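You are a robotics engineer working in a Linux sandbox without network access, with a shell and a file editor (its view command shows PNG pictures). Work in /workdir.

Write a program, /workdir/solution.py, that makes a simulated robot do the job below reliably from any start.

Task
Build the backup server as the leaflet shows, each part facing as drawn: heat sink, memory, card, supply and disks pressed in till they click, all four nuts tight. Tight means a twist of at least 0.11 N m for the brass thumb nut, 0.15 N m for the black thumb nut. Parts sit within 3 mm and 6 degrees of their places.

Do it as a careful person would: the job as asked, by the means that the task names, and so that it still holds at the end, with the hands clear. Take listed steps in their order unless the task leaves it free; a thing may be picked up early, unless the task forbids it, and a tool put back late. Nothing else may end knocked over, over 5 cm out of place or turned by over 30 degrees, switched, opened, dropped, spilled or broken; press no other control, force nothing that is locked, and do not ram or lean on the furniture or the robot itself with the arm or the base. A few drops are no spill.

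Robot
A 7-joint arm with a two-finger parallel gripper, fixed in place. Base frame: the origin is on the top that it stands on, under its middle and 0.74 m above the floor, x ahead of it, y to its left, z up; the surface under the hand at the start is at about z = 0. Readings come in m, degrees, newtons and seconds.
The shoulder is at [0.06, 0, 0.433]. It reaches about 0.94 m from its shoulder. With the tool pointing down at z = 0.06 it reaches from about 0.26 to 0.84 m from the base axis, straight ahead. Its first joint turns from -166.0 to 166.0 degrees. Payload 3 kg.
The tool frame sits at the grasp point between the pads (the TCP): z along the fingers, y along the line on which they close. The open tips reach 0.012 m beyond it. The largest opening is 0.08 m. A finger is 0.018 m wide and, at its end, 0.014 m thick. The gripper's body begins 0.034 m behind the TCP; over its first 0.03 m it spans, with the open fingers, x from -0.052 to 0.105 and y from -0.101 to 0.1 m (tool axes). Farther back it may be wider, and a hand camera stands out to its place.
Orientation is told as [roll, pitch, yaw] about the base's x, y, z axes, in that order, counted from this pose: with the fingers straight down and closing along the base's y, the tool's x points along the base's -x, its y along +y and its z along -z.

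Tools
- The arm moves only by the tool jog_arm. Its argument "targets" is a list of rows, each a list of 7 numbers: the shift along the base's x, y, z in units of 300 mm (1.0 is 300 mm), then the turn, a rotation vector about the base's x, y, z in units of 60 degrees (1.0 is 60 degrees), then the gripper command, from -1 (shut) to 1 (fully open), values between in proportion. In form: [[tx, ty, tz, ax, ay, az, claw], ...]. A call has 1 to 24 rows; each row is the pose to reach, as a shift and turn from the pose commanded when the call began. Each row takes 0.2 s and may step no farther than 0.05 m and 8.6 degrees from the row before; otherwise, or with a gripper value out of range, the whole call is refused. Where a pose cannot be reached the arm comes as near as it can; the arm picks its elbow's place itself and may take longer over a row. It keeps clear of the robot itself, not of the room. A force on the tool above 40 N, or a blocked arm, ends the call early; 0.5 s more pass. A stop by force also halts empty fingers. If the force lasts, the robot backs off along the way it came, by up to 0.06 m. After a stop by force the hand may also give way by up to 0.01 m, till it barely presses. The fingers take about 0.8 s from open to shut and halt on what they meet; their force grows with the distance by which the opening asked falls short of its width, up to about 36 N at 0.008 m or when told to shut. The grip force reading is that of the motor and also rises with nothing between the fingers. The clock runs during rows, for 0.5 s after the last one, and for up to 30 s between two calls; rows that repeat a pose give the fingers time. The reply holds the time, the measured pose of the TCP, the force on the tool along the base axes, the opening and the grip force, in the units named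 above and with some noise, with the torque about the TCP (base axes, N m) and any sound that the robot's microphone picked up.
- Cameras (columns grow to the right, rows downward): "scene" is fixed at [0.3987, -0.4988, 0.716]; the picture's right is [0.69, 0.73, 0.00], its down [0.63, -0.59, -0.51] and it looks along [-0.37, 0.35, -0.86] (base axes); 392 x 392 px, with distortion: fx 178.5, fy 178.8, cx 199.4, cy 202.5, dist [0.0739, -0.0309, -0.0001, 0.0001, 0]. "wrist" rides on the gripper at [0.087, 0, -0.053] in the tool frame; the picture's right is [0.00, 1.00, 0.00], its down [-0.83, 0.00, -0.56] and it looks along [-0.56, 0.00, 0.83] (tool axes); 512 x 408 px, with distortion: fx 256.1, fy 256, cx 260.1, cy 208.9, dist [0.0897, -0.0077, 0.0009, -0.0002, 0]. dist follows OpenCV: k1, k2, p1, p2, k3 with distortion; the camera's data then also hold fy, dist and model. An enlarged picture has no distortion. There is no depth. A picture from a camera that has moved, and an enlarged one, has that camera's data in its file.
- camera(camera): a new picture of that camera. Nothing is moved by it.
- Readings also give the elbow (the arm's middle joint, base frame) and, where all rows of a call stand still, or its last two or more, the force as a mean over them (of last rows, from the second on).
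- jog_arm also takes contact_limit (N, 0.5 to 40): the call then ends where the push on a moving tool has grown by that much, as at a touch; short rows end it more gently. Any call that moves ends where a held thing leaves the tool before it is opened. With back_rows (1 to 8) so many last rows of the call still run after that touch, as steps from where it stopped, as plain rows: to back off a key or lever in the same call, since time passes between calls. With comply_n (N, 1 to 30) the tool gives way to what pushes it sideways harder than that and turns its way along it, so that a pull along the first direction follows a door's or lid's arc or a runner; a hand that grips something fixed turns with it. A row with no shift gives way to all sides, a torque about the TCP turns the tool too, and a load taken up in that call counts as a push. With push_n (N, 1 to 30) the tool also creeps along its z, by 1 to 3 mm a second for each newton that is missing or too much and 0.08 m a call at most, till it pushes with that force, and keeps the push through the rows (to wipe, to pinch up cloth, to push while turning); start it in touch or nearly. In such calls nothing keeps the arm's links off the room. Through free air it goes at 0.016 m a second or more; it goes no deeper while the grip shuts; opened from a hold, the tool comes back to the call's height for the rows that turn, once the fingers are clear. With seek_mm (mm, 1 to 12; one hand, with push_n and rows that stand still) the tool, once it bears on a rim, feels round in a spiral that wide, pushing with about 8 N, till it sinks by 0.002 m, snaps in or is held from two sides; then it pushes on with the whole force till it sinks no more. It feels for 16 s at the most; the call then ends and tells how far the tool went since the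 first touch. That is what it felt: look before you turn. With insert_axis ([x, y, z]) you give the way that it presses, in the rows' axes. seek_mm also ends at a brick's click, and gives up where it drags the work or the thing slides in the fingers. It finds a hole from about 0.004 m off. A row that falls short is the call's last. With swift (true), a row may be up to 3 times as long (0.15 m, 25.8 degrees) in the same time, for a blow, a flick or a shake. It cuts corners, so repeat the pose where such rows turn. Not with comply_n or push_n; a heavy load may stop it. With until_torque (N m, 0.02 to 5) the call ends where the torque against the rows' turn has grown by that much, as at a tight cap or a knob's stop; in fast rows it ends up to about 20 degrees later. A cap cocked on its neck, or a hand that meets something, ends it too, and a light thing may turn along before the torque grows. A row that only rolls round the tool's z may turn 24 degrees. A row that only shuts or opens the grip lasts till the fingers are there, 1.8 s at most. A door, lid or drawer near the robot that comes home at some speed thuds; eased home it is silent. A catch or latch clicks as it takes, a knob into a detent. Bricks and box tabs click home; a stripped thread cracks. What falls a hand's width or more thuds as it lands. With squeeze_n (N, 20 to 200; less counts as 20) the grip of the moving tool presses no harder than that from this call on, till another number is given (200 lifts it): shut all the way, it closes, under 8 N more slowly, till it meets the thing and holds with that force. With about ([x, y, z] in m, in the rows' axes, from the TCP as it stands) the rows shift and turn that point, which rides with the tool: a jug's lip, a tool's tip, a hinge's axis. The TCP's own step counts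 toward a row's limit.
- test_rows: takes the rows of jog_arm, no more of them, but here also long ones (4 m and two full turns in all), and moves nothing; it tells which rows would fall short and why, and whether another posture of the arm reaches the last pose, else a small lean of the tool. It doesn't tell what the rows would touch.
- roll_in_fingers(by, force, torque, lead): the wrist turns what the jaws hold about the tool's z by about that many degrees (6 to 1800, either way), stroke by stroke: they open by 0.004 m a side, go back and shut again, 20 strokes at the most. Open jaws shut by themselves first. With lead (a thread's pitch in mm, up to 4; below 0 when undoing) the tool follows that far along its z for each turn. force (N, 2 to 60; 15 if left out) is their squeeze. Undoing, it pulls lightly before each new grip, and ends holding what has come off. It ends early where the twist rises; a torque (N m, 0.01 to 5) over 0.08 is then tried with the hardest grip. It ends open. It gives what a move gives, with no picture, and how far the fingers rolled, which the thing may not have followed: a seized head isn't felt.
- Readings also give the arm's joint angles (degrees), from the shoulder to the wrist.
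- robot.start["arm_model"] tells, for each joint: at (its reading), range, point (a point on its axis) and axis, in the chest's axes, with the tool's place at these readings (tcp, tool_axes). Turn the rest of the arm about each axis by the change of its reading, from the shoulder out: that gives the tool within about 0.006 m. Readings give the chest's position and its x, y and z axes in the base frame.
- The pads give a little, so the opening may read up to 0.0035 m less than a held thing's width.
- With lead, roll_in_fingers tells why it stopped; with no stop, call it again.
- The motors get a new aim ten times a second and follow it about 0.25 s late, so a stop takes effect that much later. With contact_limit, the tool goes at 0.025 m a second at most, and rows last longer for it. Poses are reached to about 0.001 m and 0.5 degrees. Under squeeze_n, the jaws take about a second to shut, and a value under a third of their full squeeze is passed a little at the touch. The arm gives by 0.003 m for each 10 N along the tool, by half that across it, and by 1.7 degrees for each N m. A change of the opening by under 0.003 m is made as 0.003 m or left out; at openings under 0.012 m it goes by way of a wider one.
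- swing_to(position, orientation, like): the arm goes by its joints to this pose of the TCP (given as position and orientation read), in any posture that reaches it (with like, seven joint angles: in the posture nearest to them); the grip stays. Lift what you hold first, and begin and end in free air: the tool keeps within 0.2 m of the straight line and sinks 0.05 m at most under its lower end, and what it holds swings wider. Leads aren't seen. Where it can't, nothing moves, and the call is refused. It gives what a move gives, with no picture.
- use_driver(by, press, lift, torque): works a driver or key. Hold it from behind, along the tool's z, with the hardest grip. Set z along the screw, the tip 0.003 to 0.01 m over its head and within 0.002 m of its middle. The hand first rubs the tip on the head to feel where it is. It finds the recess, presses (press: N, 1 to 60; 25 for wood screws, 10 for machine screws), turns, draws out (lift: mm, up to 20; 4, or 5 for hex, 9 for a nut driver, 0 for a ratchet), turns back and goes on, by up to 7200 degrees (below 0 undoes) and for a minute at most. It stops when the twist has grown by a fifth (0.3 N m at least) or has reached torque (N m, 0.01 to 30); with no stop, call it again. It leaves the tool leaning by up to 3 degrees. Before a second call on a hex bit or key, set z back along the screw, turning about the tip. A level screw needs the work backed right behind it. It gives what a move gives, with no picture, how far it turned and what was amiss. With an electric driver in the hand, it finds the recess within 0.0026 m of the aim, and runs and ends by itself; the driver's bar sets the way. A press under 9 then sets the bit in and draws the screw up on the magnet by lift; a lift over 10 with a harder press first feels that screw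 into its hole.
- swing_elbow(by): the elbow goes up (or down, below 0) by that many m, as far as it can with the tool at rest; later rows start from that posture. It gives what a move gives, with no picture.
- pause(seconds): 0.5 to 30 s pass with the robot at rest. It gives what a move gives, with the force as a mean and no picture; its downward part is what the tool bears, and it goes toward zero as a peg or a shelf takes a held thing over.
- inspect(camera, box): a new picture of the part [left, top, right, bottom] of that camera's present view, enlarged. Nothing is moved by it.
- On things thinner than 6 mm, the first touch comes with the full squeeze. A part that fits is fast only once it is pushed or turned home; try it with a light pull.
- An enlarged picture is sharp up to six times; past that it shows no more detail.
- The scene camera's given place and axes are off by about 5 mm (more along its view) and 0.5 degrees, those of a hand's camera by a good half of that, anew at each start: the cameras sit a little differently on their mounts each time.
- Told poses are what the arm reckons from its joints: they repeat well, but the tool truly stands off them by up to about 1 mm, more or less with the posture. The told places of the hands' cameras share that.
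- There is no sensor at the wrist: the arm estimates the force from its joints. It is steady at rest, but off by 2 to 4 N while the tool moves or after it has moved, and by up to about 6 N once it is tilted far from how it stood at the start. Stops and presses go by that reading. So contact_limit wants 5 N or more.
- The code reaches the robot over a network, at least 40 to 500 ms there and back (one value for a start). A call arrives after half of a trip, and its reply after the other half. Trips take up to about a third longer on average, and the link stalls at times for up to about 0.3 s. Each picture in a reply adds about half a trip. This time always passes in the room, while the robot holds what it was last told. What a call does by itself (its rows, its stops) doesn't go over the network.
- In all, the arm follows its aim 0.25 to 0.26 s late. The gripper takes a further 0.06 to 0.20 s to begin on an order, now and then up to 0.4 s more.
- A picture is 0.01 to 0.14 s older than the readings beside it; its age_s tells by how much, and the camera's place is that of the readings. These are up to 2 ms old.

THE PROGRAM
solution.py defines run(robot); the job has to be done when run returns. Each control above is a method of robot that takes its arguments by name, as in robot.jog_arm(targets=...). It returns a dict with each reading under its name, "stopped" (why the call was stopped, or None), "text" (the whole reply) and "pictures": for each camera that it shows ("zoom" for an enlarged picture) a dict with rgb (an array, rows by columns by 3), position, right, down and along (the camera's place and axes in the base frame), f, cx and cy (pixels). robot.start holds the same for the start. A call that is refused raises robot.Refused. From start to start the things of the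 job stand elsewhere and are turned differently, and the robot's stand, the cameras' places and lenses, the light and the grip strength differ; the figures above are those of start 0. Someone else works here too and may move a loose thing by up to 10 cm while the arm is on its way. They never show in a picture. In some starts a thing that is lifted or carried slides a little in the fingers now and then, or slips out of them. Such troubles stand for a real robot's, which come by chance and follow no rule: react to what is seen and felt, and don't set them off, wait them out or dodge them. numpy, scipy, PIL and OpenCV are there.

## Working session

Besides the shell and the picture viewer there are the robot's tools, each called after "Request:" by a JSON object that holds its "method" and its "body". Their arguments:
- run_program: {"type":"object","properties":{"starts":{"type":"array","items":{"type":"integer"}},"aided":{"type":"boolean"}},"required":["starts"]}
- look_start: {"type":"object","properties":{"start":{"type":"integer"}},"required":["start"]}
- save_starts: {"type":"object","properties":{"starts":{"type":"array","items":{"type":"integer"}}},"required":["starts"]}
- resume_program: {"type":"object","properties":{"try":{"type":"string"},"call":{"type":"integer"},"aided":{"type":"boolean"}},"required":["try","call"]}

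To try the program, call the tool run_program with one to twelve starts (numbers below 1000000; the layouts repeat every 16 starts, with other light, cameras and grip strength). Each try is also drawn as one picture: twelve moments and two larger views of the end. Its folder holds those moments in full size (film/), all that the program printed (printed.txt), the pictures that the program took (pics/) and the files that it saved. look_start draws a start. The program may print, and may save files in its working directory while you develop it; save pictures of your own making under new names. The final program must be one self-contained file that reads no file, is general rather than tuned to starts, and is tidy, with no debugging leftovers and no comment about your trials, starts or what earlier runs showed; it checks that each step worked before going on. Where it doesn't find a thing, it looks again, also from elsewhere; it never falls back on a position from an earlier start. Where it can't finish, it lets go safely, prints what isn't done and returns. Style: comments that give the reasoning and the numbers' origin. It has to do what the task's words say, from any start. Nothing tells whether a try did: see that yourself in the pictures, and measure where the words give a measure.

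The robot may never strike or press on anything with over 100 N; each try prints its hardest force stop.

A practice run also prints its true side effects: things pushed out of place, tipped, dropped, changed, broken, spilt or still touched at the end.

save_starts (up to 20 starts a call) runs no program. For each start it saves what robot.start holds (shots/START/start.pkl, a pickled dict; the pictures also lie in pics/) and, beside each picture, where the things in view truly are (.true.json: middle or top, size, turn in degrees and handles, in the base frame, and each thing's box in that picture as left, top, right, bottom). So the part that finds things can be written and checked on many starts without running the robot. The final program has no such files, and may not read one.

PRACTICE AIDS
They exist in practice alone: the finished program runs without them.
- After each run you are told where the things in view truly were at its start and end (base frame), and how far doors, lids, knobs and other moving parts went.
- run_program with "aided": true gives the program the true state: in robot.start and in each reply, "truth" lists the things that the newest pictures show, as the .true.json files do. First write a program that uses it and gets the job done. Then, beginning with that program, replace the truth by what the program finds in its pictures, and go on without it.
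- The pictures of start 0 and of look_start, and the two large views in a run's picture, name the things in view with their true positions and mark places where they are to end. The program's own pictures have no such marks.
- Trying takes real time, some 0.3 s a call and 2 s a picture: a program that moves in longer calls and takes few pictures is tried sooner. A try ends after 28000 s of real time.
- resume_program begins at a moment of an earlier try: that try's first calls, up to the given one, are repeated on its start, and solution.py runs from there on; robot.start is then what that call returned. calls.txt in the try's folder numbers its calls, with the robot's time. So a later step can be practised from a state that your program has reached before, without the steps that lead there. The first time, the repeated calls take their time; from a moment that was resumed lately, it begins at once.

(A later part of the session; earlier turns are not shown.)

```bash
cd /workdir && cat src/45_scene.py; cat dev/lib.py
```

```text
# ---------------------------------------------------------------------------------------------------------------------
# The scene: what lies where
# ---------------------------------------------------------------------------------------------------------------------

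MAT, STAND = 8 * MM, 16 * MM  # heights of the mats, and of the processor's stand on one
TABLE = Boxes.of([(-1000, 1000, -1000, 1000, -100, 0)])
# Before anything is known: the tallest part is 131 mm, and the leaflet stands somewhere beyond half a metre.
ANY_PART = Boxes.of([(-1000, 1000, -1000, 1000, -100, 140)])
UNKNOWN_ROOM = Boxes.join([ANY_PART] + [Boxes.of([(500, 1000, -200, 200, 0, 270)]).placed(at(0, 0, 0, a))
                                        for a in (-70, -35, 0, 35)])
# Places to look down from, in the chassis' frame (mm): over the mats at its two ends, then farther afield.
LOOKOUTS = [(320, -90), (290, 100), (-300, 70), (-330, -130), (-430, 40), (-200, -60), (0, -20), (200, 20), (400, 130),
            (500, -180), (200, -260), (-200, -260), (-500, -180)]
SURVEY_HEIGHT = 0.36
# A part at its true pose shows 0.55 to 0.95 of its edges, a false match seldom 0.5.
SEEN, SURE, CERTAIN = 0.45, 0.58, 0.68


class Thing:
    def __init__(self, kind, pose):
        self.kind, self.pose = kind, pose
        self.fitted = False  # True once it is built in
        self.level = None  # the height of what it was set down on
        self.views = []  # close pictures from several sides, kept while it lies as it fell
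        self.attempts = 0  # at fetching it

    @property
    def hull(self):
        return self.kind.hull.placed(self.pose)

    @property
    def middle(self):
        return self.pose @ self.kind.shape.middle

    @property
    def lowest(self):
        hull = self.hull
        return (hull.centres[:, 2] - (abs(hull.axes[:, 2]) * hull.halves).sum(1)).min()

    def flattened(self):
        """The same part turned about its middle till it lies level, and which of its axes is then upright."""
        up = np.argmax(abs(self.pose.R[2]))
        upward = self.pose.R[:, up] * np.sign(self.pose.R[2, up])
        turn = Rotation.align_vectors([Z], [upward])[0].as_matrix() @ self.pose.R
        return Thing(self.kind, Pose(self.middle - turn @ self.kind.shape.middle, turn)), np.arange(3) == up

    def gap_to(self, boxes):
        return self.kind.hull.gaps(self.pose.t[None], self.pose.R[None], boxes)[0]

    def overlaps(self, other):
        """Whether two parts reach into each other by more than errors of measuring explain."""
        return self.gap_to(other.hull) < (-0.002 if other.kind is self.kind else -0.005)


def grid(centre, radius, step):
    line = np.arange(-radius, radius + step, step)
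    spots = np.stack(np.meshgrid(line, line), -1).reshape(-1, 2)
    return spots[norm(spots) <= radius] + centre[:2]


class Scene:
    """Takes pictures with the wrist camera and keeps track of the things that they show."""

    def __init__(self, arm):
        self.arm = arm
        self.lens = arm.robot.start["pictures"]["wrist"]
        self.camera = arm.pose.inv @ View(self.lens, Pose()).told  # in the tool frame
        self.mount, self.white = Pose(), None
        self.chassis = self.leaflet = None
        self.things, self.fixtures, self.lost, self.sketches = [], [], [], {}
        self.mat_spots = []  # where the pictures showed the mats' colour
        self.seats = []  # the empty seats that the part which is being sought may have fallen into

    def obstacles(self, *without):
        if self.leaflet is None:
            return UNKNOWN_ROOM
        return Boxes.join([TABLE, self.leaflet.hull]
                          + [t.hull for t in self.things + self.fixtures if t not in without])

    def screens(self):
        hand, plate = (Shape([(c, h + 0.001, False, None) for c, h in zip(boxes.centres, boxes.halves)])
                       for boxes in (fingers(self.arm.width), PLATE))
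        sheet = [(LEAFLET_SHEET, self.leaflet.pose @ LEAFLET_SLOPE)] if self.leaflet else []
        things = [(thing.kind.shape, thing.pose) for thing in self.things + self.fixtures]
        return [(hand, self.arm.pose), (plate, Pose())] + sheet + things

    def shoot(self, box):
        picture = self.arm.robot.inspect(camera="wrist", box=[int(round(b)) for b in box])["pictures"]["zoom"]
        return View(picture, self.mount, self.screens(), self.white)

    def wide(self):
        return self.shoot([0, 0, *self.lens["rgb"].shape[1::-1]])

    def quarters(self):
        half = np.array(self.lens["rgb"].shape[1::-1]) // 2
        return [self.shoot([*(corner * half), *((corner + 1) * half)])
                for corner in np.array([[0, 0], [1, 0], [0, 1], [1, 1]])]

    def close_up(self, points, margin, sought=None):
        """A picture enlarged as far as it still takes in these points with a margin (m); sharp up to six times."""
        local = (self.arm.pose @ self.camera @ self.mount).inv @ points
        depth = np.maximum(local[:, 2:], 0.02)
        flat = local[:, :2] / depth
        pixels = flat * (1 + self.lens["dist"][0] * np.minimum(norm(flat), 1.3) ** 2)[:, None] * self.lens["f"]
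        size, centre = np.array(self.lens["rgb"].shape[1::-1]), (self.lens["cx"], self.lens["cy"])
        low, high = (np.clip(pick(pixels + side * margin / depth * self.lens["f"], 0) + centre, 0, size)
                     for pick, side in ((np.min, -1), (np.max, 1)))
        extent = size * max(((high - low) / size).max(), 1 / 6)
        corner = np.clip((low + high - extent) / 2, 0, size - extent)
        view = self.shoot([*corner, *(corner + extent)])
        # The part that is sought may have moved, so it hides nothing at its old place.
        view.screens = [(shape, pose) for shape, pose in view.screens if not sought or pose is not sought.pose]
        return view

    def go_look(self, target, distance, slants=(0,), unlike=None):
        """Brings the camera's axis onto a point, by the easiest yaw that gives a free view, and no nearer than is safe.
        Returns whether it got there. With `unlike`, the way of looking differs from that by 22 degrees or more."""
        clearance = Clearance(Boxes.join([self.obstacles(), ANY_PART]), self.arm.opening)
        in_the_way = Boxes.join([PLATE] + [thing.hull for thing in self.things
                                           if thing.kind is CHASSIS or thing.hull.distances(target[None])[0] > 0.005])
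        ahead = math.degrees(math.atan2(target[1], target[0]))
        tilt = math.degrees(math.acos(self.camera.R[2, 2]))

        def is_hidden(R):
            sight = target - np.arange(0.03, 0.2, 0.005)[:, None] * (R @ self.camera.R[:, 2])
            return in_the_way.distances(sight).min() < 0.01

        turns = [tool_turn(ahead + turn, tilt - slant)
                 for slant in slants for turn in (0, 35, -35, 70, -70, 110, -110, 180)]
        options = []
        for R in sorted(turns, key=is_hidden):
            if unlike is None or R @ self.camera.R[:, 2] @ unit(unlike) < math.cos(math.radians(22)):
                poses = [Pose(target - R @ (self.camera @ (d * Z)), R) for d in distance + np.arange(0, 0.13, 0.02)]
                options += list(itertools.compress(poses, clearance.are_open(*clearance.gaps(*stack(poses)))))[:1]
        options = (pose for pose in options if clearance.joint_room([pose]) > 4)
        return any(self.arm.travel([pose], clearance) for pose in itertools.islice(options, 8))

    def sketch(self, kind, rest):
        if (kind, rest) not in self.sketches:
            self.sketches[kind, rest] = Sketch(kind.shape, kind.colour_in(rest), RESTS[rest])
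        return self.sketches[kind, rest]

    def tint(self, kind, pose, views):
        """The share of a part's most telling colour that the pictures show where it should be."""
        sketch = self.sketch(kind, kind.rest_at(pose))
        points = sketch.rest.inv @ sketch.groups[1][0]
        values = []
        for view in views:
            maps, stride = view.clues(2)
            pixels = view.project(pose @ points[view.in_sight(kind.shape, pose, points)])
            values += list(maps[(*(np.rint(pixels[:, ::-1]).astype(int) // stride).T, sketch.key_layer)])
        return np.sum(values, dtype=float) / 255 / (len(values) + 3)

    def measure(self, kind, guess, views, spread, pivot=None):
        """A part's pose near a guess, and how sure that is, from 0 to 1."""
        middle = guess @ kind.shape.middle
        views = [v for v in views if v.shows(v.project(middle), -0.5 * kind.shape.radius * v.f / 0.3)] or views
        pose, share = fit(kind.shape, guess, views, spread, pivot)
        return pose, share * min(1, 0.3 + 1.2 * self.tint(kind, pose, views))

    def candidates(self, kind, views, centre, radius, fallen):
        """Where round a point the pictures may show a part of this kind: (sureness, pose), best first."""
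        found, by_edges = [], fallen and kind.period
        heights = np.arange(0, 0.07, 0.02) if fallen else [0, MAT] + [STAND] * (kind is PROCESSOR)
        if by_edges:  # a box that may lie any way is tried on the straight edges that the pictures show
            edges = edges_in_space(views)
            edges = edges[norm((edges.mean(1) - centre)[:, :2]) < radius + kind.shape.radius][:500]
            middles, turns = boxes_on(edges, kind.hull.halves[0])
            lowest = middles[:, 2] - abs(turns[:, 2]) @ kind.hull.halves[0]
            middles += turns @ (kind.shape.middle - kind.hull.centres[0])
            possible = (lowest > -0.008) & (lowest < 0.12) & (norm((middles - centre)[:, :2]) < radius)
            nearest = np.argmax(turns[:, 2] @ np.array([turn[2] for turn in RESTS.values()]).T, 1)
            LOG("   edges", len(edges), int(possible.sum()))
        for rest in kind.rests if fallen else kind.usual_rests:
            sketch = self.sketch(kind, rest)
            period = 360 if "on" in rest.split() else kind.period
            if by_edges:
                chosen = possible & (nearest == list(RESTS).index(rest))
                seeds = sketch.from_poses(views, middles[chosen], turns[chosen])
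            else:
                seeds = sketch.from_grid(views, self.free_spots(centre, radius, fallen), heights, period, fallen)
            places = sketch.refine(views, *seeds, period, 2 * kind.count + 2, fallen)
            for place, rating in zip(places, sketch.rate(places, views, 0.002, 120, fallen)):
                if rating > 0.45:
                    tip = 1.5 if rest == "upright" and not fallen else 6
                    pose, sureness = self.measure(kind, sketch.pose(place), views, (1.5, 1.5, 2.5, tip, tip, 3))
                    likely = self.likelihood(Thing(kind, pose)) if fallen else 1
                    found.append((math.sqrt(sureness * rating) * likely, pose))
        return sorted(found, key=lambda entry: -entry[0])

    def find_chassis(self):
        """Looks ahead and to both sides till it sees the chassis; returns its pose and the pictures."""
        views = []
        for bearing in (0, -35, 35, -70, 70):
            if self.go_look(rot(2, bearing) @ [0.35, 0, 0], 0.42):
                views.append(self.wide())
                if self.chassis is None:
                    self.white = table_grey(views)
                for view in views:
                    view.white, view.screens = self.white, view.screens[:2]
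                sketch = self.sketch(CHASSIS, "upright")
                seeds = sketch.from_grid(views, lambda step: grid(np.array([0.3, 0]), 0.3, step), [0], 360)
                places = sketch.refine(views, *seeds, 360, 3)
                found = [fit(CHASSIS.shape, sketch.pose(p), views[-1:], (4, 4, 3, 0.4, 0.4, 1)) for p in places]
                pose, share = max(found, key=lambda entry: entry[1], default=(None, 0))
                LOG("chassis", [round(f[1], 2) for f in found])
                if share > (0.45 if self.chassis is None else 0.35):  # later on, parts hide much of it
                    return pose, views
        raise Trouble("the chassis is not to be seen")

    def move_build(self, change):
        for thing in self.things:
            if thing.fitted:
                thing.pose = (change @ thing.pose).squared()

    def set_up(self):
        """Finds the chassis, learns from it how the camera is mounted, and finds the leaflet behind it."""
        self.arm.set_opening(0)
        pose, views = self.find_chassis()
        # Rolling the hand on the spot shows the camera's place about the tool's axis.
        bearing = math.degrees(math.atan2(pose.t[1], pose.t[0]))
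        for yaw in (-85, -10, 65, 140):
            tool = Pose(rot(2, bearing) @ [0.375, 0, 0.26], tool_turn(bearing + yaw))
            if self.arm.travel([tool], Clearance(UNKNOWN_ROOM, 0)):
                views.append(self.wide())
        self.mount, pose = calibrate(CHASSIS.shape, pose, views)
        self.chassis = Thing(CHASSIS, pose)
        self.chassis.fitted = True
        self.things = [self.chassis]
        for view in views:
            view.camera = view.told @ self.mount
            view.screens.append((CHASSIS.shape, pose))
        found = [fit(LEAFLET.shape, pose @ at(x, y, 0), views, (20, 5, 0.3, 0.1, 0.1, 3))
                 for x in (-40, 0, 40) for y in range(135, 250, 12)]
        place, share = max(found, key=lambda entry: entry[1])
        LOG("mount", self.mount.t / MM, turn_between(np.eye(3), self.mount.R), "chassis", pose.t / MM, pose.yaw,
            "leaflet", (pose.inv @ place).t / MM, (pose.inv @ place).yaw, sorted(round(f[1], 2) for f in found)[::-4])
        # A leaflet that was not made out is taken to stand as near as it can.
        self.leaflet = Thing(LEAFLET, place if share > 0.4 else pose @ at(0, 135, 0))

    def missing(self):
        return [kind for kind in KINDS if sum(thing.kind is kind for thing in self.things) < kind.count]

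    def free_spots(self, centre, radius, fallen):
        """A function from a grid step to the spots to try around a point; only a fallen part lies on others."""
        taken = Boxes.join([t.hull for t in self.things if not fallen] + [LEAFLET_GROUND.placed(self.leaflet.pose)])

        def spots(step):
            places = grid(centre, radius, step)
            offsets = np.pad(places[:, None] - taken.centres[:, :2], ((0, 0), (0, 0), (0, 1)))
            return places[(abs(np.einsum("kji,nkj->nki", taken.axes, offsets)) > taken.halves + 0.004).any(2).all(1)]
        return spots

    def has_room(self, thing):
        is_seated = any(norm((seat.t - thing.middle)[:2]) < max(0.006, thing.kind.shape.radius * (thing.pose.tilt > 5))
                        and thing.lowest > seat.t[2] - 0.003 and thing.pose.tilt < 60 for seat in self.seats)
        # The hulls of the chassis and the board have no holes for the seats.
        others = [other for other in self.things + [self.leaflet]
                  if other is not thing and not (is_seated and other.kind in (CHASSIS, BOARD))]
        return thing.lowest > -0.006 and not any(map(thing.overlaps, others))
< truncated lines 261-329 >
...hing, thing.views + [view]) > SEEN:
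            if self.measure(thing.kind, thing.pose, [view], [0.3] * 6)[1] > SEEN:  # the older pictures still hold
                return True
        return self.examine(thing, [view]) > SEEN

    def look_again(self, thing):
        """Looks at a loose part from farther off, in case glare or a poor angle hid it."""
        return any(self.go_look(thing.middle, 0.25, slants) and self.refresh(thing) for slants in ((35, 25), (5, 15)))

    def lose(self, thing):
        self.things.remove(thing)
        self.lost.append(thing)

    def loose(self, kind):
        return [thing for thing in self.things if thing.kind is kind and not thing.fitted]

    def lookouts(self):
        return [self.chassis.pose @ (np.array([x, y, 0]) * MM) for x, y in LOOKOUTS]

    def scan(self, centre):
        """Looks for the missing parts from where the camera is, and checks each in an enlarged picture."""
        views = self.quarters()
        self.note_mats(views, centre)
        for kind in KINDS:
            known, tried = -1, []
            while kind in self.missing() and known < len(self.things):  # one find may bring out another behind it
                known = len(self.things)
                for promise, guess in self.candidates(kind, views, centre, 0.25, False):
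                    thing = Thing(kind, guess)
                    if (promise < 0.45 or kind not in self.missing() or not self.has_room(thing) or len(tried) > 9
                            or any(norm(middle - thing.middle) < 0.004 for middle in tried)):
                        continue
                    tried.append(thing.middle)
                    view = self.close_up(thing.pose @ kind.shape.corners, 0.01)
                    sureness = self.examine(thing, [view]) * view.cover(kind.shape, thing.pose) ** 0.5
                    LOG("  %s %s %.2f" % (view.name, thing.kind.name, sureness), (thing.middle / MM).round(), round(thing.pose.yaw), round(thing.pose.tilt), self.has_room(thing))
                    if (sureness > 0.5 and sureness * promise > 0.36 and self.has_room(thing)
                            and thing.lowest < STAND + 0.006):
                        self.things.append(thing)
                        for view in views:
                            view.screens.append((kind.shape, thing.pose))

    def note_mats(self, views, centre):
        spots = np.pad(grid(centre, 0.3, 0.003), ((0, 0), (0, 1)), constant_values=MAT)
        for view in views:
            pixels = view.project(spots)
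            u, v = pixels[view.shows(pixels)].astype(int).T
            self.mat_spots.append(spots[view.shows(pixels)][view.clues(1)[0][v, u, LAYERS["mat"]] > 200])

    def add_fixtures(self):
        """Takes in the two mats, as the largest patches of their colour, and the holders of the parts on them."""
        cell, floor_plan = 0.004, np.zeros((500, 500), np.uint8)
        floor_plan[tuple((np.concatenate(self.mat_spots)[:, 1::-1] / cell + 250).astype(int).clip(0, 499).T)] = 1
        floor_plan = cv2.morphologyEx(floor_plan, cv2.MORPH_OPEN, np.ones((4, 4), np.uint8))
        floor_plan = cv2.morphologyEx(floor_plan, cv2.MORPH_CLOSE, np.ones((3, 3), np.uint8))
        patches = cv2.findContours(floor_plan, cv2.RETR_EXTERNAL, cv2.CHAIN_APPROX_SIMPLE)[0]
        for patch in sorted(patches, key=cv2.contourArea)[-2:]:
            middle, size, yaw = map(np.array, cv2.minAreaRect(patch))
            pose = Pose([*(middle - 249.5) * cell, 0], rot(2, yaw))
            self.fixtures.append(Thing(fixture(*size * cell / MM, (0, MAT / MM)), pose))
        for thing in self.things:
            if thing.kind in HOLDERS and thing.pose.tilt < 5:
                holder = Thing(HOLDERS[thing.kind], thing.flattened()[0].pose)
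                if abs(holder.lowest - MAT) < 0.003:
                    self.fixtures.append(holder)

    def survey(self):
        """Looks over the table, from more and more places, till no part is missing."""
        for target in self.lookouts():
            if self.missing() and self.go_look(target, SURVEY_HEIGHT):
                self.scan(target)
        self.add_fixtures()

    def look_from_two_sides(self, target, distance, shoot):
        """Pictures from two directions, which together tell how high things lie."""
        views = []
        for slants in ((12, 25, 35, 5), (25, 35, 5, 12)):
            if self.go_look(target, distance, slants, target - views[0].camera.t if views else None):
                views += shoot()
        return views

    def check_loose(self, views):
        """Loses the parts that these pictures should show but do not, for a part that falls knocks others over."""
        for thing in [thing for thing in self.things if not thing.fitted]:
            shape, pose = thing.kind.shape, thing.pose
            if sum(view.cover(shape, pose) for view in views) > 0.7:
                sureness = self.measure(thing.kind, pose, views, (1.5, 1.5, 1, 1, 1, 2))[1]
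                LOG("  check", thing.kind.name, sureness, (thing.middle / MM).round())
                if sureness < 0.35:  # from afar, a thin part in its holder shows little more than that
                    self.lose(thing)
                    for view in views:
                        view.screens = [screen for screen in view.screens if screen[1] is not pose]

    def look_closer(self, hunch):
        """The best match for a part near a pose where it may be, and how sure that is."""
        kind, found = hunch.kind, [(0, hunch)]
        views = self.look_from_two_sides(hunch.middle, 0.22,
                                         lambda: [self.close_up(hunch.pose @ kind.shape.corners, 0.018)])
        for view in views:
            view.play_down(view.screens)
        guesses = self.candidates(kind, views, hunch.middle, 0.018, True)[:2] + [(0, hunch.pose)] if views else []
        for _, pose in guesses:
            thing = Thing(kind, pose)
            thing.views = views
            sureness = self.examine(thing, views)
            sureness *= np.mean([view.cover(kind.shape, thing.pose) for view in views]) ** 0.2
            # The more often the fingers have tried a match in vain, the likelier it is a false one.
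            thing.attempts = max((old.attempts for old in self.lost
                                  if old.kind is kind and norm(old.middle - thing.middle) < 0.006), default=0)
            credit = 0.93 ** thing.attempts if sureness < CERTAIN else 1
            found.append((sureness * self.likelihood(thing) * credit, thing))
            LOG("  closer", views[0].name, len(views), sureness, found[-1][0], (thing.middle / MM).round(), round(thing.pose.yaw), round(thing.pose.tilt))
        return max(found, key=lambda entry: entry[0])

    def follow_up(self, hunch, doubtful):
        """Takes a part in if a closer look is sure of it. If not, the hunch and its best match go to `doubtful`."""
        sureness, thing = self.look_closer(hunch)
        if sureness > SURE:
            self.things.append(thing)
        else:
            doubtful.append((hunch, sureness, thing))
        return sureness > SURE

    def search_around(self, centre, doubtful):
        """Looks for the missing parts, which may lie any way up, tilted or on top of others."""
        views = self.look_from_two_sides(centre, 0.33, self.quarters)
        self.check_loose(views)
        for view in views:
            view.play_down(view.screens)
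        for kind in self.missing():
            most = len(doubtful) + 3
            for promise, guess in self.candidates(kind, views, centre, 0.2, True):
                hunch = Thing(kind, guess)
                if (promise < SEEN or len(doubtful) == most or kind not in self.missing() or not self.has_room(hunch)
                        or any(old.kind is kind and norm(old.middle - hunch.middle) < 0.012 for old, _, _ in doubtful)):
                    continue
                LOG(" hunch", views[0].name, kind.name, promise, (hunch.middle / MM).round(), round(guess.yaw), round(guess.tilt))
                if self.follow_up(hunch, doubtful):
                    for view in views:
                        view.screens.append((kind.shape, self.things[-1].pose))
                        view.play_down(view.screens[-1:])

    def find_again(self, kind, seats):
        """Looks for a missing part round where it was last seen. If it is needed now, the search goes on all over."""
        self.arm.set_opening(0)
        self.seats, doubtful = seats, []
        near = [thing for thing in self.lost if thing.kind is kind][-1:]
        for thing in near:  # it may have fallen into a seat, or else it may still lie about as it did
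            hunches = [Thing(kind, seat) for seat in seats if norm((thing.pose.t - seat.t)[:2]) < 0.015]
            for hunch in hunches + [thing] * (self.likelihood(thing) > 0):
                if kind in self.missing():
                    self.follow_up(hunch, doubtful)
        near = [thing.middle * [1, 1, 0] for thing in near]
        farther = sorted(self.lookouts(), key=lambda target: sum(norm(target - spot) for spot in near))
        for i, target in enumerate(near + farther):
            if kind in self.missing() and (i < 3 or not self.loose(kind)):
                self.search_around(target, doubtful)
            # When the likeliest places hold nothing better, a doubtful match is worth a try with the fingers.
            matches = [(sureness, thing) for _, sureness, thing in doubtful
                       if thing.kind is kind and sureness > (0.52 if i < 6 else SEEN) and self.has_room(thing)]
            if i >= 2 and matches and not self.loose(kind):
                self.things.append(max(matches, key=lambda entry: entry[0])[1])
        self.seats = []
        if not self.loose(kind):
            raise Lost("the " + kind.name + " is not to be found")

import glob, pickle, sys, time
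for _f in sorted(glob.glob('/workdir/src/*.py')): exec(compile(open(_f).read(), _f, 'exec'))
np.set_printoptions(suppress=True, linewidth=200, precision=3)
def hand_screen(width):
    b=fingers(width); return Shape([(c,h+0.0015,False,None) for c,h in zip(b.centres,b.halves)])
def loadview(f, mount=Pose()):
    r=pickle.load(open(f,'rb')); p=r['pictures']; p=p.get('zoom') or p.get('wrist')
    v=View(p,mount); v.name=f.split('/')[-1][:-4]
    if 'tool' in r: v.tool=Pose(*r['tool']); v.screens=[(hand_screen(r['width_']),v.tool)]
    return v
def overlay(v, items, scale=1, gamma=0.7, n=1500):
    im=(255*(v.rgb[:,:,::-1]/255.)**gamma).astype(np.uint8)
    im=cv2.resize(im,None,fx=scale,fy=scale,interpolation=cv2.INTER_CUBIC)
    for shape,pose in items:
        pts,tg=along(*v.edge_samples(shape,pose,n))
        if not len(pts): continue
        px=v.project(pose@pts); o,s=v.nearest_edges(px,v.normals(pose@pts,tg@pose.R.T),4)
        good=(abs(o[:,8])<1.0)&(s[:,8]>0.3)
        for q,g in zip((px+0.5)*scale-0.5,good):
            cv2.circle(im,(int(round(q[0]*16)),int(round(q[1]*16))),10,(0,255,0) if g else (255,0,255),-1,cv2.LINE_AA,4)
    cv2.putText(im,getattr(v,'name',''),(3,12),0,0.45,(0,255,255))
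    return im
def tile(ims, cols, out='/tmp/m.png'):
    h=max(i.shape[0] for i in ims); w=max(i.shape[1] for i in ims); rows=-(-len(ims)//cols)
    W=np.zeros((rows*h,cols*w,3),np.uint8)
    for k,i in enumerate(ims): W[k//cols*h:k//cols*h+i.shape[0],k%cols*w:k%cols*w+i.shape[1]]=i
    cv2.imwrite(out,W)
import json
NAMES={'server chassis':CHASSIS,'mainboard':BOARD,'processor':PROCESSOR,'cooling fan':FAN,'clamp bar':BAR,'brass thumb nut':BRASS_NUT,'heat sink':HEAT_SINK,'memory module':MEMORY,'network card':CARD,'power supply':SUPPLY,'hard disk':DISKS['blue'],'black thumb nut':BLACK_NUT}
def truth(s):
    th={}
    for f in glob.glob(f'/workdir/shots/{s%16}/pics/*.true.json'):
        for t in json.load(open(f))['things']: th[(t['name'],tuple(t['centre']))]=t
    return list(th.values())
def rectify(v,pose,xr,yr,res):
    xs=np.arange(xr[0],xr[1],res); ys=np.arange(yr[1],yr[0],-res); P=np.stack([*np.meshgrid(xs,ys),np.zeros((len(ys),len(xs)))],-1)*MM
    return cv2.remap(np.ascontiguousarray(v.rgb[:,:,::-1]),v.project(pose@P).astype(np.float32),None,cv2.INTER_LINEAR)
def LOG(*a): print(*[("%.2f" % x if isinstance(x, float) else x) for x in a])
BYNAME={k.name:k for k in KINDS+[CHASSIS]}
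def unpack_fixture(x):
    k,t,R=x
    return Thing(HOLDERS[BYNAME[k]] if isinstance(k,str) else fixture(*k,(0,8)),Pose(t,R))
def loadv(f):
    r=pickle.load(open(f,'rb')); R=r['told'][1]
    pic=dict(rgb=cv2.imdecode(r['rgb'],1),position=r['told'][0],right=R[:,0],down=R[:,1],along=R[:,2],f=r['f'],cx=r['centre'][0]+0.2,cy=r['centre'][1]+0.2)
    tool=Pose(*r['tool']); things=[Thing(BYNAME[n],Pose(t,R)) for n,t,R in r['things']]
    v=View(pic,Pose(*r['mount']),[(hand_screen(r['width']),tool)]+[(t.kind.shape,t.pose) for t in things],r['white']); v.name=f.split('/')[-1][:-4]; v.tool=tool; v.things=things; v.truth=r.get('truth'); v.fixtures=[unpack_fixture(x) for x in r.get('fixtures',[])]; v.screens+=[(t.kind.shape,t.pose) for t in v.fixtures]; v.width=r['width']
    return v
def offline_scene(v):
    s=Scene.__new__(Scene); s.things=list(v.things); s.sketches={}; s.fixtures=list(v.fixtures); s.mat_spots=[]; s.lost=[]; s.seats=[]; s.chassis=next(t for t in s.things if t.kind is CHASSIS); s.leaflet=Thing(LEAFLET,s.chassis.pose@at(0,140,0)); s.white=v.white
    return s
class FakeArm:
    q=np.array([0,20,0,130,0,30,0.]); opening=0.03; width=0.03; aim=pose=Pose([.4,0,.3],DOWN); random=np.random.default_rng(0)
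def load_state(run,name):
    st=eval(open(f'/workdir/runs/{run}/cp_{name}.txt').read()); s=Scene.__new__(Scene); s.arm=FakeArm(); s.things=[]; s.lost=[]; s.seats=[]; s.fixtures=[unpack_fixture(x) for x in st.get('fixtures',[])]; s.sketches={}
    for n,p,f in st['things']: s.things.append(Thing(BYNAME[n],Pose(*p))); s.things[-1].fitted=f
    s.chassis=s.things[0]; s.leaflet=Thing(LEAFLET,Pose(*st['leaflet'])); s.camera=Pose(*st['camera']); s.mount=Pose(*st['mount']); s.white=np.array(st['white'])
    return s
def scatter(x,y,c,lim,title='',size=(560,380),text=False):
    im=np.full((size[1],size[0],3),255,np.uint8); x=np.array(x,float); y=np.array(y,float)
    fx=lambda v:45+(v-x.min())/(np.ptp(x)+1e-9)*(size[0]-65); fy=lambda v:size[1]-25-(v-y.min())/(np.ptp(y)+1e-9)*(size[1]-50)
    col=cv2.applyColorMap(np.clip((np.array(c)-lim[0])/(lim[1]-lim[0])*255,0,255).astype(np.uint8)[:,None],cv2.COLORMAP_JET)[:,0]
    for v in np.linspace(x.min(),x.max(),7): cv2.putText(im,'%.0f'%v,(int(fx(v))-12,size[1]-6),0,0.4,(0,0,0))
    for v in np.linspace(y.min(),y.max(),7): cv2.putText(im,'%.0f'%v,(2,int(fy(v))+4),0,0.4,(0,0,0))
    for a,b,k,v in zip(x,y,col,c):
        if text: cv2.putText(im,'%.0f'%v,(int(fx(a))-8,int(fy(b))+4),0,0.35,tuple(int(0.75*q) for q in k))
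        else: cv2.circle(im,(int(fx(a)),int(fy(b))),4,tuple(map(int,k)),-1)
    cv2.putText(im,title,(50,14),0,0.45,(0,0,0)); return im
```

```bash
cd /workdir && cat src/60_building.py src/70_main.py; cat runs/043_start89/printed.txt; ls runs/043_start89 runs/042_* | head -60
```

```text
# ---------------------------------------------------------------------------------------------------------------------
# Building, in the leaflet's order
# ---------------------------------------------------------------------------------------------------------------------

ATTEMPTS = 16  # at each step
PITCH = {BRASS_NUT: 0.8 * MM, BLACK_NUT: 1 * MM}  # M5 and M6
TIGHT = {BRASS_NUT: 0.11, BLACK_NUT: 0.15}  # N m, from the task
TORQUE_DOUBT = 0.16  # N m; the arm's estimate wanders by up to this much


class Step:
    """A part's seat in the frame of its base. `entry` is how far above that it first meets a rim or stud, and `slack`
    how far above it a light push leaves it (mm)."""

    def __init__(self, kind, base, place, height, entry, slack=0, clicks=False):
        self.kind, self.base, self.seat = kind, base, at(*place, height)
        self.entry, self.slack, self.clicks = entry * MM, slack * MM, clicks
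        self.thing, self.done = None, False
        self.to_turn = 0  # for a nut on its stud: the degrees that it has yet to go, by reckoning


def leaflet_steps():
    return ([Step(BOARD, CHASSIS, BOARD_PLACE, STANDOFF, 15)]
            + [Step(BRASS_NUT, BOARD, hole, BOARD_TOP, 12, 5) for hole in HOLES]
            + [Step(PROCESSOR, BOARD, SOCKET, BOARD_TOP, 12, 0.8)]  # the fingertips come to rest on the socket's rim
            + [Step(HEAT_SINK, BOARD, SOCKET, BOARD_TOP + 6, 6, 2, True)]
            + [Step(MEMORY, BOARD, slot, BOARD_TOP, 7, 8, True) for slot in MEMORY_SLOTS]
            + [Step(CARD, BOARD, CARD_SLOT, BOARD_TOP, 7, 7, True)]
            + [Step(SUPPLY, CHASSIS, SUPPLY_PLACE, FLOOR, 14, 2, True)]
            + [Step(FAN, CHASSIS, place, FLOOR, 24) for place in FAN_PLACES]
            + [Step(DISKS[colour], CHASSIS, bay, FLOOR, 55, 3, True) for colour, bay in zip(DISK_ORDER, BAYS)]
            + [Step(BAR, CHASSIS, (POSTS[0][0], 0), SHOULDER_OF_POST, 22.3)]
            + [Step(BLACK_NUT, CHASSIS, post, SHOULDER_OF_POST + 10.2, 12.1, 6.2) for post in POSTS])


class Builder(Handler):
    def __init__(self, scene):
        super().__init__(scene)
        self.steps, self.base_is_lost = leaflet_steps(), False

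    def base(self, step):
        return next(thing for thing in self.scene.things if thing.kind is step.base)

    def seat(self, step):
        return self.base(step).pose @ step.seat

    def measure_base(self, step):
        """Measures the chassis or the board round a seat, and moves all that is built so far along with it.
        Returns whether it could."""
        base, scene, pivot = self.base(step), self.scene, Pose(step.seat.t)
        view = scene.close_up(self.seat(step).t[None], 0.045 + step.kind.shape.radius)
        near, far = (fit(base.kind.shape, base.pose, [view], (shift, shift, 0.7, 0.2, 0.2, shift / 3), pivot)
                     for shift in (1.5, 5))
        pose, sureness = far if far[1] > near[1] + 0.05 else near
        LOG("  base", view.name, near[1], far[1], ((pose @ step.seat).t - self.seat(step).t) / MM, turn_between(base.pose.R, pose.R))
        if sureness > 0.33:
            scene.move_build(pose @ base.pose.inv)
        return sureness > 0.33

    def look_at_base(self, step):
        if not self.measure_base(step):
            self.base_is_lost = True
            raise Hindered("the " + step.base.name + " is not seen where it was")

    def press(self, step):
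        """Pushes the held part in, ever harder, till it clicks and stays so when the fingers open."""
        arm = self.arm
        # Even a part that has clicked by itself gets a push, for any pull before the fingers open may undo the catch.
        for push in (12, 20, 28, 30, 30):
            arm.run_rows([arm.aim] * 6, push_n=push, insert_axis=[0, 0, -1])
            LOG("  pushed", push, (self.held_pose().t - self.seat(step).t) / MM, arm.force, arm.heard)
            self.check_load()
            if arm.has_clicked:
                arm.set_opening(self.grip.opening(RELEASE))
                if arm.has_clicked:
                    return True
                arm.set_opening(0)
        return False

    def insert(self, step, facing, again):
        """Lines the held part up over its seat and puts it in; returns whether it went home."""
        arm, taken = self.arm, self.taken
        if not self.look_at_load(again):
            raise Hindered("the " + step.kind.name + " is not seen in the fingers")
        self.look_at_base(step)
        goal = self.seat(step) @ facing
        if taken is not self.taken and self.ease_with_load([goal], step.entry)[0] < 0:
            raise Hindered("the " + step.kind.name + " has slid in the fingers")
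        arm.settle((goal @ self.grip.tool).shifted((step.entry + 0.004) * Z), self.grip.tool.inv.t)
        arm.heard = ""
        short, allowed = self.lower(goal, 0.002), step.slack + (0.003 if step.clicks else 0.002)
        if not arm.has_clicked and (short > allowed or again and step.clicks):
            short = self.feel_in(goal)
        return short < allowed and (not step.clicks or self.press(step))

    def find_part(self, step):
        """Looks for a part that has gone missing, also in the empty seats that it could have fallen into."""
        # A part that slips on its way in may have dragged the chassis along.
        if self.scene.go_look(self.seat(step).t, 0.27, (5, 15)):
            self.measure_base(step)
        kinds = DISKS.values() if step.kind in DISKS.values() else [step.kind]
        empty = [other for other in self.steps if other.kind in kinds and not other.thing]
        self.scene.find_again(step.kind, [self.seat(other) for other in empty])

    def put_in(self, step):
        arm, scene, kind = self.arm, self.scene, step.kind
        if self.held:
            goals = alike(kind, self.seat(step))
            ease, goal = self.ease_with_load(goals, step.entry)
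            if ease < 0.25:  # as good as that is a pose that has failed twice
                self.put_back(goals, step.entry)
        if not self.held:
            if kind in scene.missing():
                self.find_part(step)
            goals = alike(kind, self.seat(step))
            # A part that lies at the seat or has been dropped may be in the way of the others, so it goes first.
            # Then come those that stand upright, which leaves more room to turn the others over.
            chosen = min(scene.loose(kind), key=lambda thing: (
                norm(thing.pose.t - goals[0].t) > 0.05, thing.attempts // 2, not thing.views, thing.pose.tilt > 45))
            chosen.attempts += 1
            goal = self.fetch(chosen, goals, step.entry)
        thing, facing, tool = self.held, self.seat(step).inv @ goal, goal @ self.grip.tool
        hover = tool.shifted((step.entry + HOVER) * Z)
        self.come_over(hover, tool)
        for again in (False, True, True):
            if self.insert(step, facing, again):
                break
            arm.go(arm.aim.shifted((hover.t - arm.aim.t) * Z), step=0.005)
        else:
            raise Hindered("the " + kind.name + " does not go in")
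        self.release()
        thing.pose = (self.seat(step) @ facing).shifted(step.slack * Z * (kind in PITCH))
        if step.clicks and not arm.has_clicked:
            raise Trouble("the " + kind.name + " came loose again")
        self.confirm(step, thing)
        self.rise()

    def confirm(self, step, thing):
        """Looks whether a part that was just let go sits in its place; if not, it counts as loose again."""
        scene, on_seat = self.scene, self.seat(step).inv @ thing.pose
        for again in (False, True):
            if again:  # a catch that takes may jolt the whole chassis aside
                scene.go_look(thing.middle, 0.25, (5, 15))
                self.look_at_base(step)
                thing.pose = self.seat(step) @ on_seat
            view = scene.close_up(thing.pose @ step.kind.shape.corners, 0.012)
            pose, sureness = scene.measure(step.kind, thing.pose, [view], (1.2, 1.2, 0.5, 0.5, 0.5, 2))
            LOG("  seated", view.name, sureness, (thing.pose.inv @ pose).t / MM, turn_between(thing.pose.R, pose.R))
            # The socket leaves the processor 2 mm each way; farther off, it lies on the rim.
            allowed = (2.1 if again else 1.4) if step.kind is PROCESSOR else 2.6
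            if sureness > 0.4 and abs((thing.pose.inv @ pose).t).max() < allowed * MM:
                break
        else:
            raise Trouble("the " + step.kind.name + " does not sit right")
        thing.pose, thing.fitted, step.thing = pose, True, thing
        if step.kind in PITCH:
            step.to_turn = max(step.slack, (pose.t - self.seat(step).t)[2] - 0.0005) / PITCH[step.kind] * 360

    def stroke_room(self, nut, grip, clearance):
        """How far (degrees) the hand can turn a nut back and forth from a grip, up to 60 each way."""
        angles = np.arange(0, 61, 2)
        free = []
        for side in SIDES:
            things, body = clearance.gaps(*stack([nut @ at(0, 0, 0, side * angle) @ grip.tool for angle in angles]))
            free.append(np.argmin(np.r_[(things > 0.0015) & (body > 0.002), False]) - 1)
        return 2 * min(free)

    def turning_grip(self, nut, way, clearance):
        """The grip that allows the longest strokes on a nut with some way to go down, and half their length."""
        best, choice, down = -math.inf, None, nut.pose.shifted(-way * Z)
        on_the_way = self.travelling(None, None, clearance.opening)
        for grip in self.grips[nut.kind]:
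            if 5 - grip.cost / 2 < best:
                break
            room = self.stroke_room(down, grip, clearance) if grip.tool.R[2, 2] < -0.6 else 0
            tool = nut.pose @ grip.tool
            cost = grip.cost / 2 + norm(turn_between(self.arm.aim.R, tool.R)) / 900

            def merit(ease):
                return 3 * math.log(room, 60) + ease - cost

            ease = self.ease(tool, clearance) if room >= 8 and merit(2) > best else -1
            while room >= 8 and ease > 0 and merit(ease) > best:
                tools = [tool] + [down @ at(0, 0, 0, side * room) @ grip.tool for side in (1, 0, -1)]
                if clearance.joint_room(tools) > 3 and self.is_reached(tools, tool @ BACK, on_the_way):
                    best, choice = merit(ease), (grip, room)
                    break
                room *= 0.7
        if not choice:
            raise Trouble("no room to turn the " + nut.kind.name)
        LOG("turning", best, "cost", choice[0].cost, "lean", round(math.degrees(math.asin(0.999999 * choice[0].tool.R[2, 0]))), "yaw", round(Pose(R=nut.pose.R @ choice[0].tool.R @ DOWN).yaw), "room", choice[1])
        return choice

    def way_to_go(self, step):
        """Measures a nut on its stud; returns how far it is above its seat."""
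        nut = step.thing
        self.look_at_base(step)
        view = self.scene.close_up(nut.pose @ nut.kind.shape.corners, 0.012)
        pose, sureness = self.scene.measure(nut.kind, nut.pose, [view], (0.8, 0.8, 2, 0.05, 0.05, 0.05))
        LOG("  nut", view.name, sureness, (pose.t - self.seat(step).t) / MM)
        if sureness < 0.35:
            raise Hindered("the " + nut.kind.name + " is not seen on its stud")
        nut.pose = pose
        return max((pose.t - self.seat(step).t)[2], 0)

    def strokes(self, nut, grip, room, way):
        """Takes a nut and gives it a series of strokes; yields how far each went and whether it ended by torque."""
        arm, opening, pace = self.arm, self.arm.opening, 4  # degrees a row

        def tool(angle, height=0.0):
            return nut.pose @ Pose(height * Z, rot(2, angle)) @ grip.tool

        def arc(first, last, height=0.0):
            count = min(2 + int(abs(last - first) / pace), 20)
            return [tool(angle, height) for angle in np.linspace(first, last, count)]

        arm.settle(tool(0) @ Pose(-0.015 * Z))
        angle = 0
        try:
            if arm.follow([tool(0).shifted(arm.aim.t - arm.pose.t)], step=0.004, contact_limit=TOUCH):
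                raise Hindered("the fingers met something beside the " + nut.kind.name)
            for _ in range(16):  # then it is time to look again, for the chassis may creep
                back = [arm.aim] + arc(angle, room) + [tool(room)] * 2  # open, turn back, wait, shut
                stopped = arm.run_rows(back, [opening] * (len(back) - 1) + [0])
                angle = -turn_between(arm.pose.R, tool(0).R)[2]
                if stopped:  # letting go of a nut under strain can jolt the arm
                    arm.set_opening(opening)
                    continue
                if abs(arm.width - grip.width) > 0.004:
                    raise Hindered("the fingers did not close on the " + nut.kind.name)
                before, posture = arm.pose, arm.q
                stopped = arm.run_rows(arc(room, -room, -0.0005)[1:], until_torque=TIGHT[nut.kind] + TORQUE_DOUBT)
                stroke, by_torque = -turn_between(before.R, arm.pose.R)[2], "torque" in (stopped or "")
                LOG("   ", 0, round(stroke), arm.reply["wrist_torque"][2], arm.force, arm.width / MM, stopped and stopped[:60])
                # Close to its foot the whole arm swings round for a stroke. If that is quick, the hand strays from
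                # the nut's axis and wrenches it, so the large joints are kept to some 3 degrees a row.
                pace = np.clip(3 * (stroke + 1) / (abs(arm.q - posture)[:4].max() + 1), 2, 8.4)
                sunk = min(stroke / 360 * PITCH[nut.kind], way)
                angle, way, nut.pose = angle - stroke, way - sunk, nut.pose.shifted(-sunk * Z)
                if stopped and not by_torque and stroke < room:
                    raise Hindered("the arm stopped in a stroke: " + stopped)
                yield stroke, by_torque
        finally:
            arm.set_opening(opening)
            arm.run_rows(arc(angle, 0))
            self.back_off()

    def tighten(self, step):
        """Runs a nut down stroke by stroke, till it resists with well over the twist that is asked."""
        nut, opening = step.thing, self.grips[step.kind][0].opening(7 * MM)
        way = max((nut.pose.t - self.seat(step).t)[2], 0)
        nut.pose = Pose(nut.pose.t, rot(2, nut.pose.yaw))
        grip, room = self.turning_grip(nut, way, Clearance(self.scene.obstacles(nut), opening))
        tools = [nut.pose @ Pose(height * Z, rot(2, angle)) @ grip.tool
                 for height, angle in ((0, 0), (0, room), (0, -room), (-way, -room), (-way, room))]
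        self.arm.set_opening(opening)
        self.come_over(tools[0] @ BACK, *tools)
        stops = []

        def is_tight():
            # The torque reading is noisy, so it is believed only once the whole thread has been run down, and when it
            # cuts six of eight strokes short. Failing that, the pads are left to slip on the seated nut for two turns,
            # which at the full squeeze takes 0.15 N m or more on a brass nut and 0.2 N m or more on a black one.
            return step.to_turn < (-60 if sum(stops[-8:]) >= 6 else -720)

        while not is_tight():
            count = len(stops)
            with contextlib.closing(self.strokes(nut, grip, room, self.way_to_go(step))) as series:
                for stroke, by_torque in series:
                    step.to_turn -= max(stroke, 15)
                    stops.append(by_torque and stroke < 40)
                    if is_tight():
                        break
            if len(stops) == count:
                raise Hindered("the hand cannot turn about the " + nut.kind.name)
        way = self.way_to_go(step)
        if way > 0.001 and self.scene.go_look(nut.middle, 0.24, (35, 25)):  # a height shows best from the side
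            way = self.way_to_go(step) - 0.0003
        if way > 0.001:
            step.to_turn = way / PITCH[nut.kind] * 360
            raise Trouble("the " + nut.kind.name + " is not down on its seat yet")
        self.rise()

    def review(self):
        """Looks over the finished server, one half at a time; returns the steps whose parts are not seen in place."""
        scene, wrong = self.scene, []
        for side in SIDES:
            steps = [step for step in self.steps if side * (scene.chassis.pose.inv @ step.thing.middle)[0] > 0]
            scene.go_look(scene.chassis.pose @ (np.array([side * 75, 0, 50]) * MM), 0.27)
            self.look_at_base(steps[0])
            for step in steps:
                thing, shape = step.thing, step.kind.shape
                view = scene.close_up(thing.pose @ shape.corners, 0.012)
                if view.cover(shape, thing.pose) > 0.3:
                    pose, sureness = scene.measure(step.kind, thing.pose, [view], (1.5, 1.5, 1, 0.5, 0.5, 2))
                    miss, sight = pose @ shape.middle - self.seat(step) @ shape.middle, unit(pose.t - view.camera.t)
                    miss -= 0.5 * (miss @ sight) * sight  # one picture tells the distance only half as well
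                    LOG("  review", thing.kind.name, view.name, sureness, miss / MM)
                    if sureness < 0.25 or norm(miss) > 0.004:  # the 3 mm that are allowed, and the doubt of one picture
                        wrong.append(step)
        return wrong

    def recover(self):
        """Gets the hand clear after trouble, and takes in what has changed."""
        if self.has_dropped():
            self.held.pose = self.held_pose()
            self.arm.set_opening(0)
            self.arm.has_lost_load = False
        if self.has_dropped() and self.arm.width > 0.001:  # the fingers have caught it again by some narrower spot
            self.shed(norm((self.arm.pose.t - self.intent.t)[:2]) < 0.01)
        elif self.has_dropped():
            self.scene.lose(self.held)
            self.held = None
        self.rise()
        if self.base_is_lost:
            if self.held:
                self.put_back()
            self.scene.move_build(self.scene.find_chassis()[0] @ self.scene.chassis.pose.inv)
            self.base_is_lost = False

    def give_up(self):
        """Puts down what the hand holds and gets it clear."""
        try:
            self.recover()
            if self.held:
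                self.put_back()
        except (Trouble, self.arm.robot.Refused) as trouble:
            print("The hand may not be clear:", trouble)

    def do(self, step):
        for attempt in range(ATTEMPTS):
            try:
                if attempt:
                    self.recover()
                if not step.thing:
                    self.put_in(step)
                if step.kind in PITCH:
                    self.tighten(step)
                step.done = True
                return
            except Lost:
                raise
            except (Trouble, self.arm.robot.Refused) as trouble:
                print(f"{step.kind.name}: {trouble}")
                LOG("TROUBLE", _calls[0], trouble)
                if isinstance(trouble, Hindered) and self.intent and not self.has_dropped():
                    self.failures.append(self.intent)
        raise Trouble("gave up on the " + step.kind.name)


def run(robot):
    scene = Scene(Arm(robot))
    builder, doubtful = Builder(scene), []
    steps = builder.steps
    try:
        for look in (scene.set_up, scene.survey):
            try:
                look()
            except (Trouble, robot.Refused) as trouble:
                print("Looking once more:", trouble)
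                look()
        for step in steps:
            builder.do(step)
        doubtful = builder.review()
    except (Trouble, robot.Refused) as trouble:
        print("Stopped:", trouble)
        builder.give_up()
    left = [step.kind.name for step in steps if not step.done]
    print("Not done: " + ", ".join(left) if left else "The server is built.")
    if doubtful:
        print("Not seen in place at the end: " + ", ".join(step.kind.name for step in doubtful))
mainboard: the fingers did not close on the mainboard
mainboard: the mainboard has slid in the fingers
heat sink: the heat sink has slid in the fingers
heat sink: found no clear way to [ 0.199 -0.001  0.071]
heat sink: the part slipped out of the fingers
heat sink: the heat sink is not seen the same way twice
heat sink: the heat sink is no longer where it was
heat sink: the heat sink has turned in the fingers
blue disk: the part slipped out of the fingers
blue disk: the part slipped out of the fingers
Stopped: the blue disk is not to be found
Not done: blue disk, clamp bar, black thumb nut, black thumb nut
runs/042_start65:
calls.txt
cp_0.txt
cp_1.txt
cp_10.txt
cp_11.txt
cp_12.txt
cp_13.txt
cp_14.txt
cp_15.txt
cp_16.txt
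cp_17.txt
cp_18.txt
cp_19.txt
cp_2.txt
cp_3.txt
cp_4.txt
cp_5.txt
cp_6.txt
cp_7.txt
cp_8.txt
cp_9.txt
cp_s.txt
film.png
log.txt
printed.txt
solution.py
trace.txt
v001.pkl
v002.pkl
v003.pkl
v004.pkl
v005.pkl
v006.pkl
v007.pkl
v008.pkl
v009.pkl
v010.pkl
v011.pkl
v012.pkl
v013.pkl
v014.pkl
v015.pkl
v016.pkl
v017.pkl
v018.pkl
v019.pkl
v020.pkl
v021.pkl
v022.pkl
v023.pkl
v024.pkl
v025.pkl
v026.pkl
v027.pkl
v028.pkl
v029.pkl
v030.pkl
v031.pkl
v032.pkl
```

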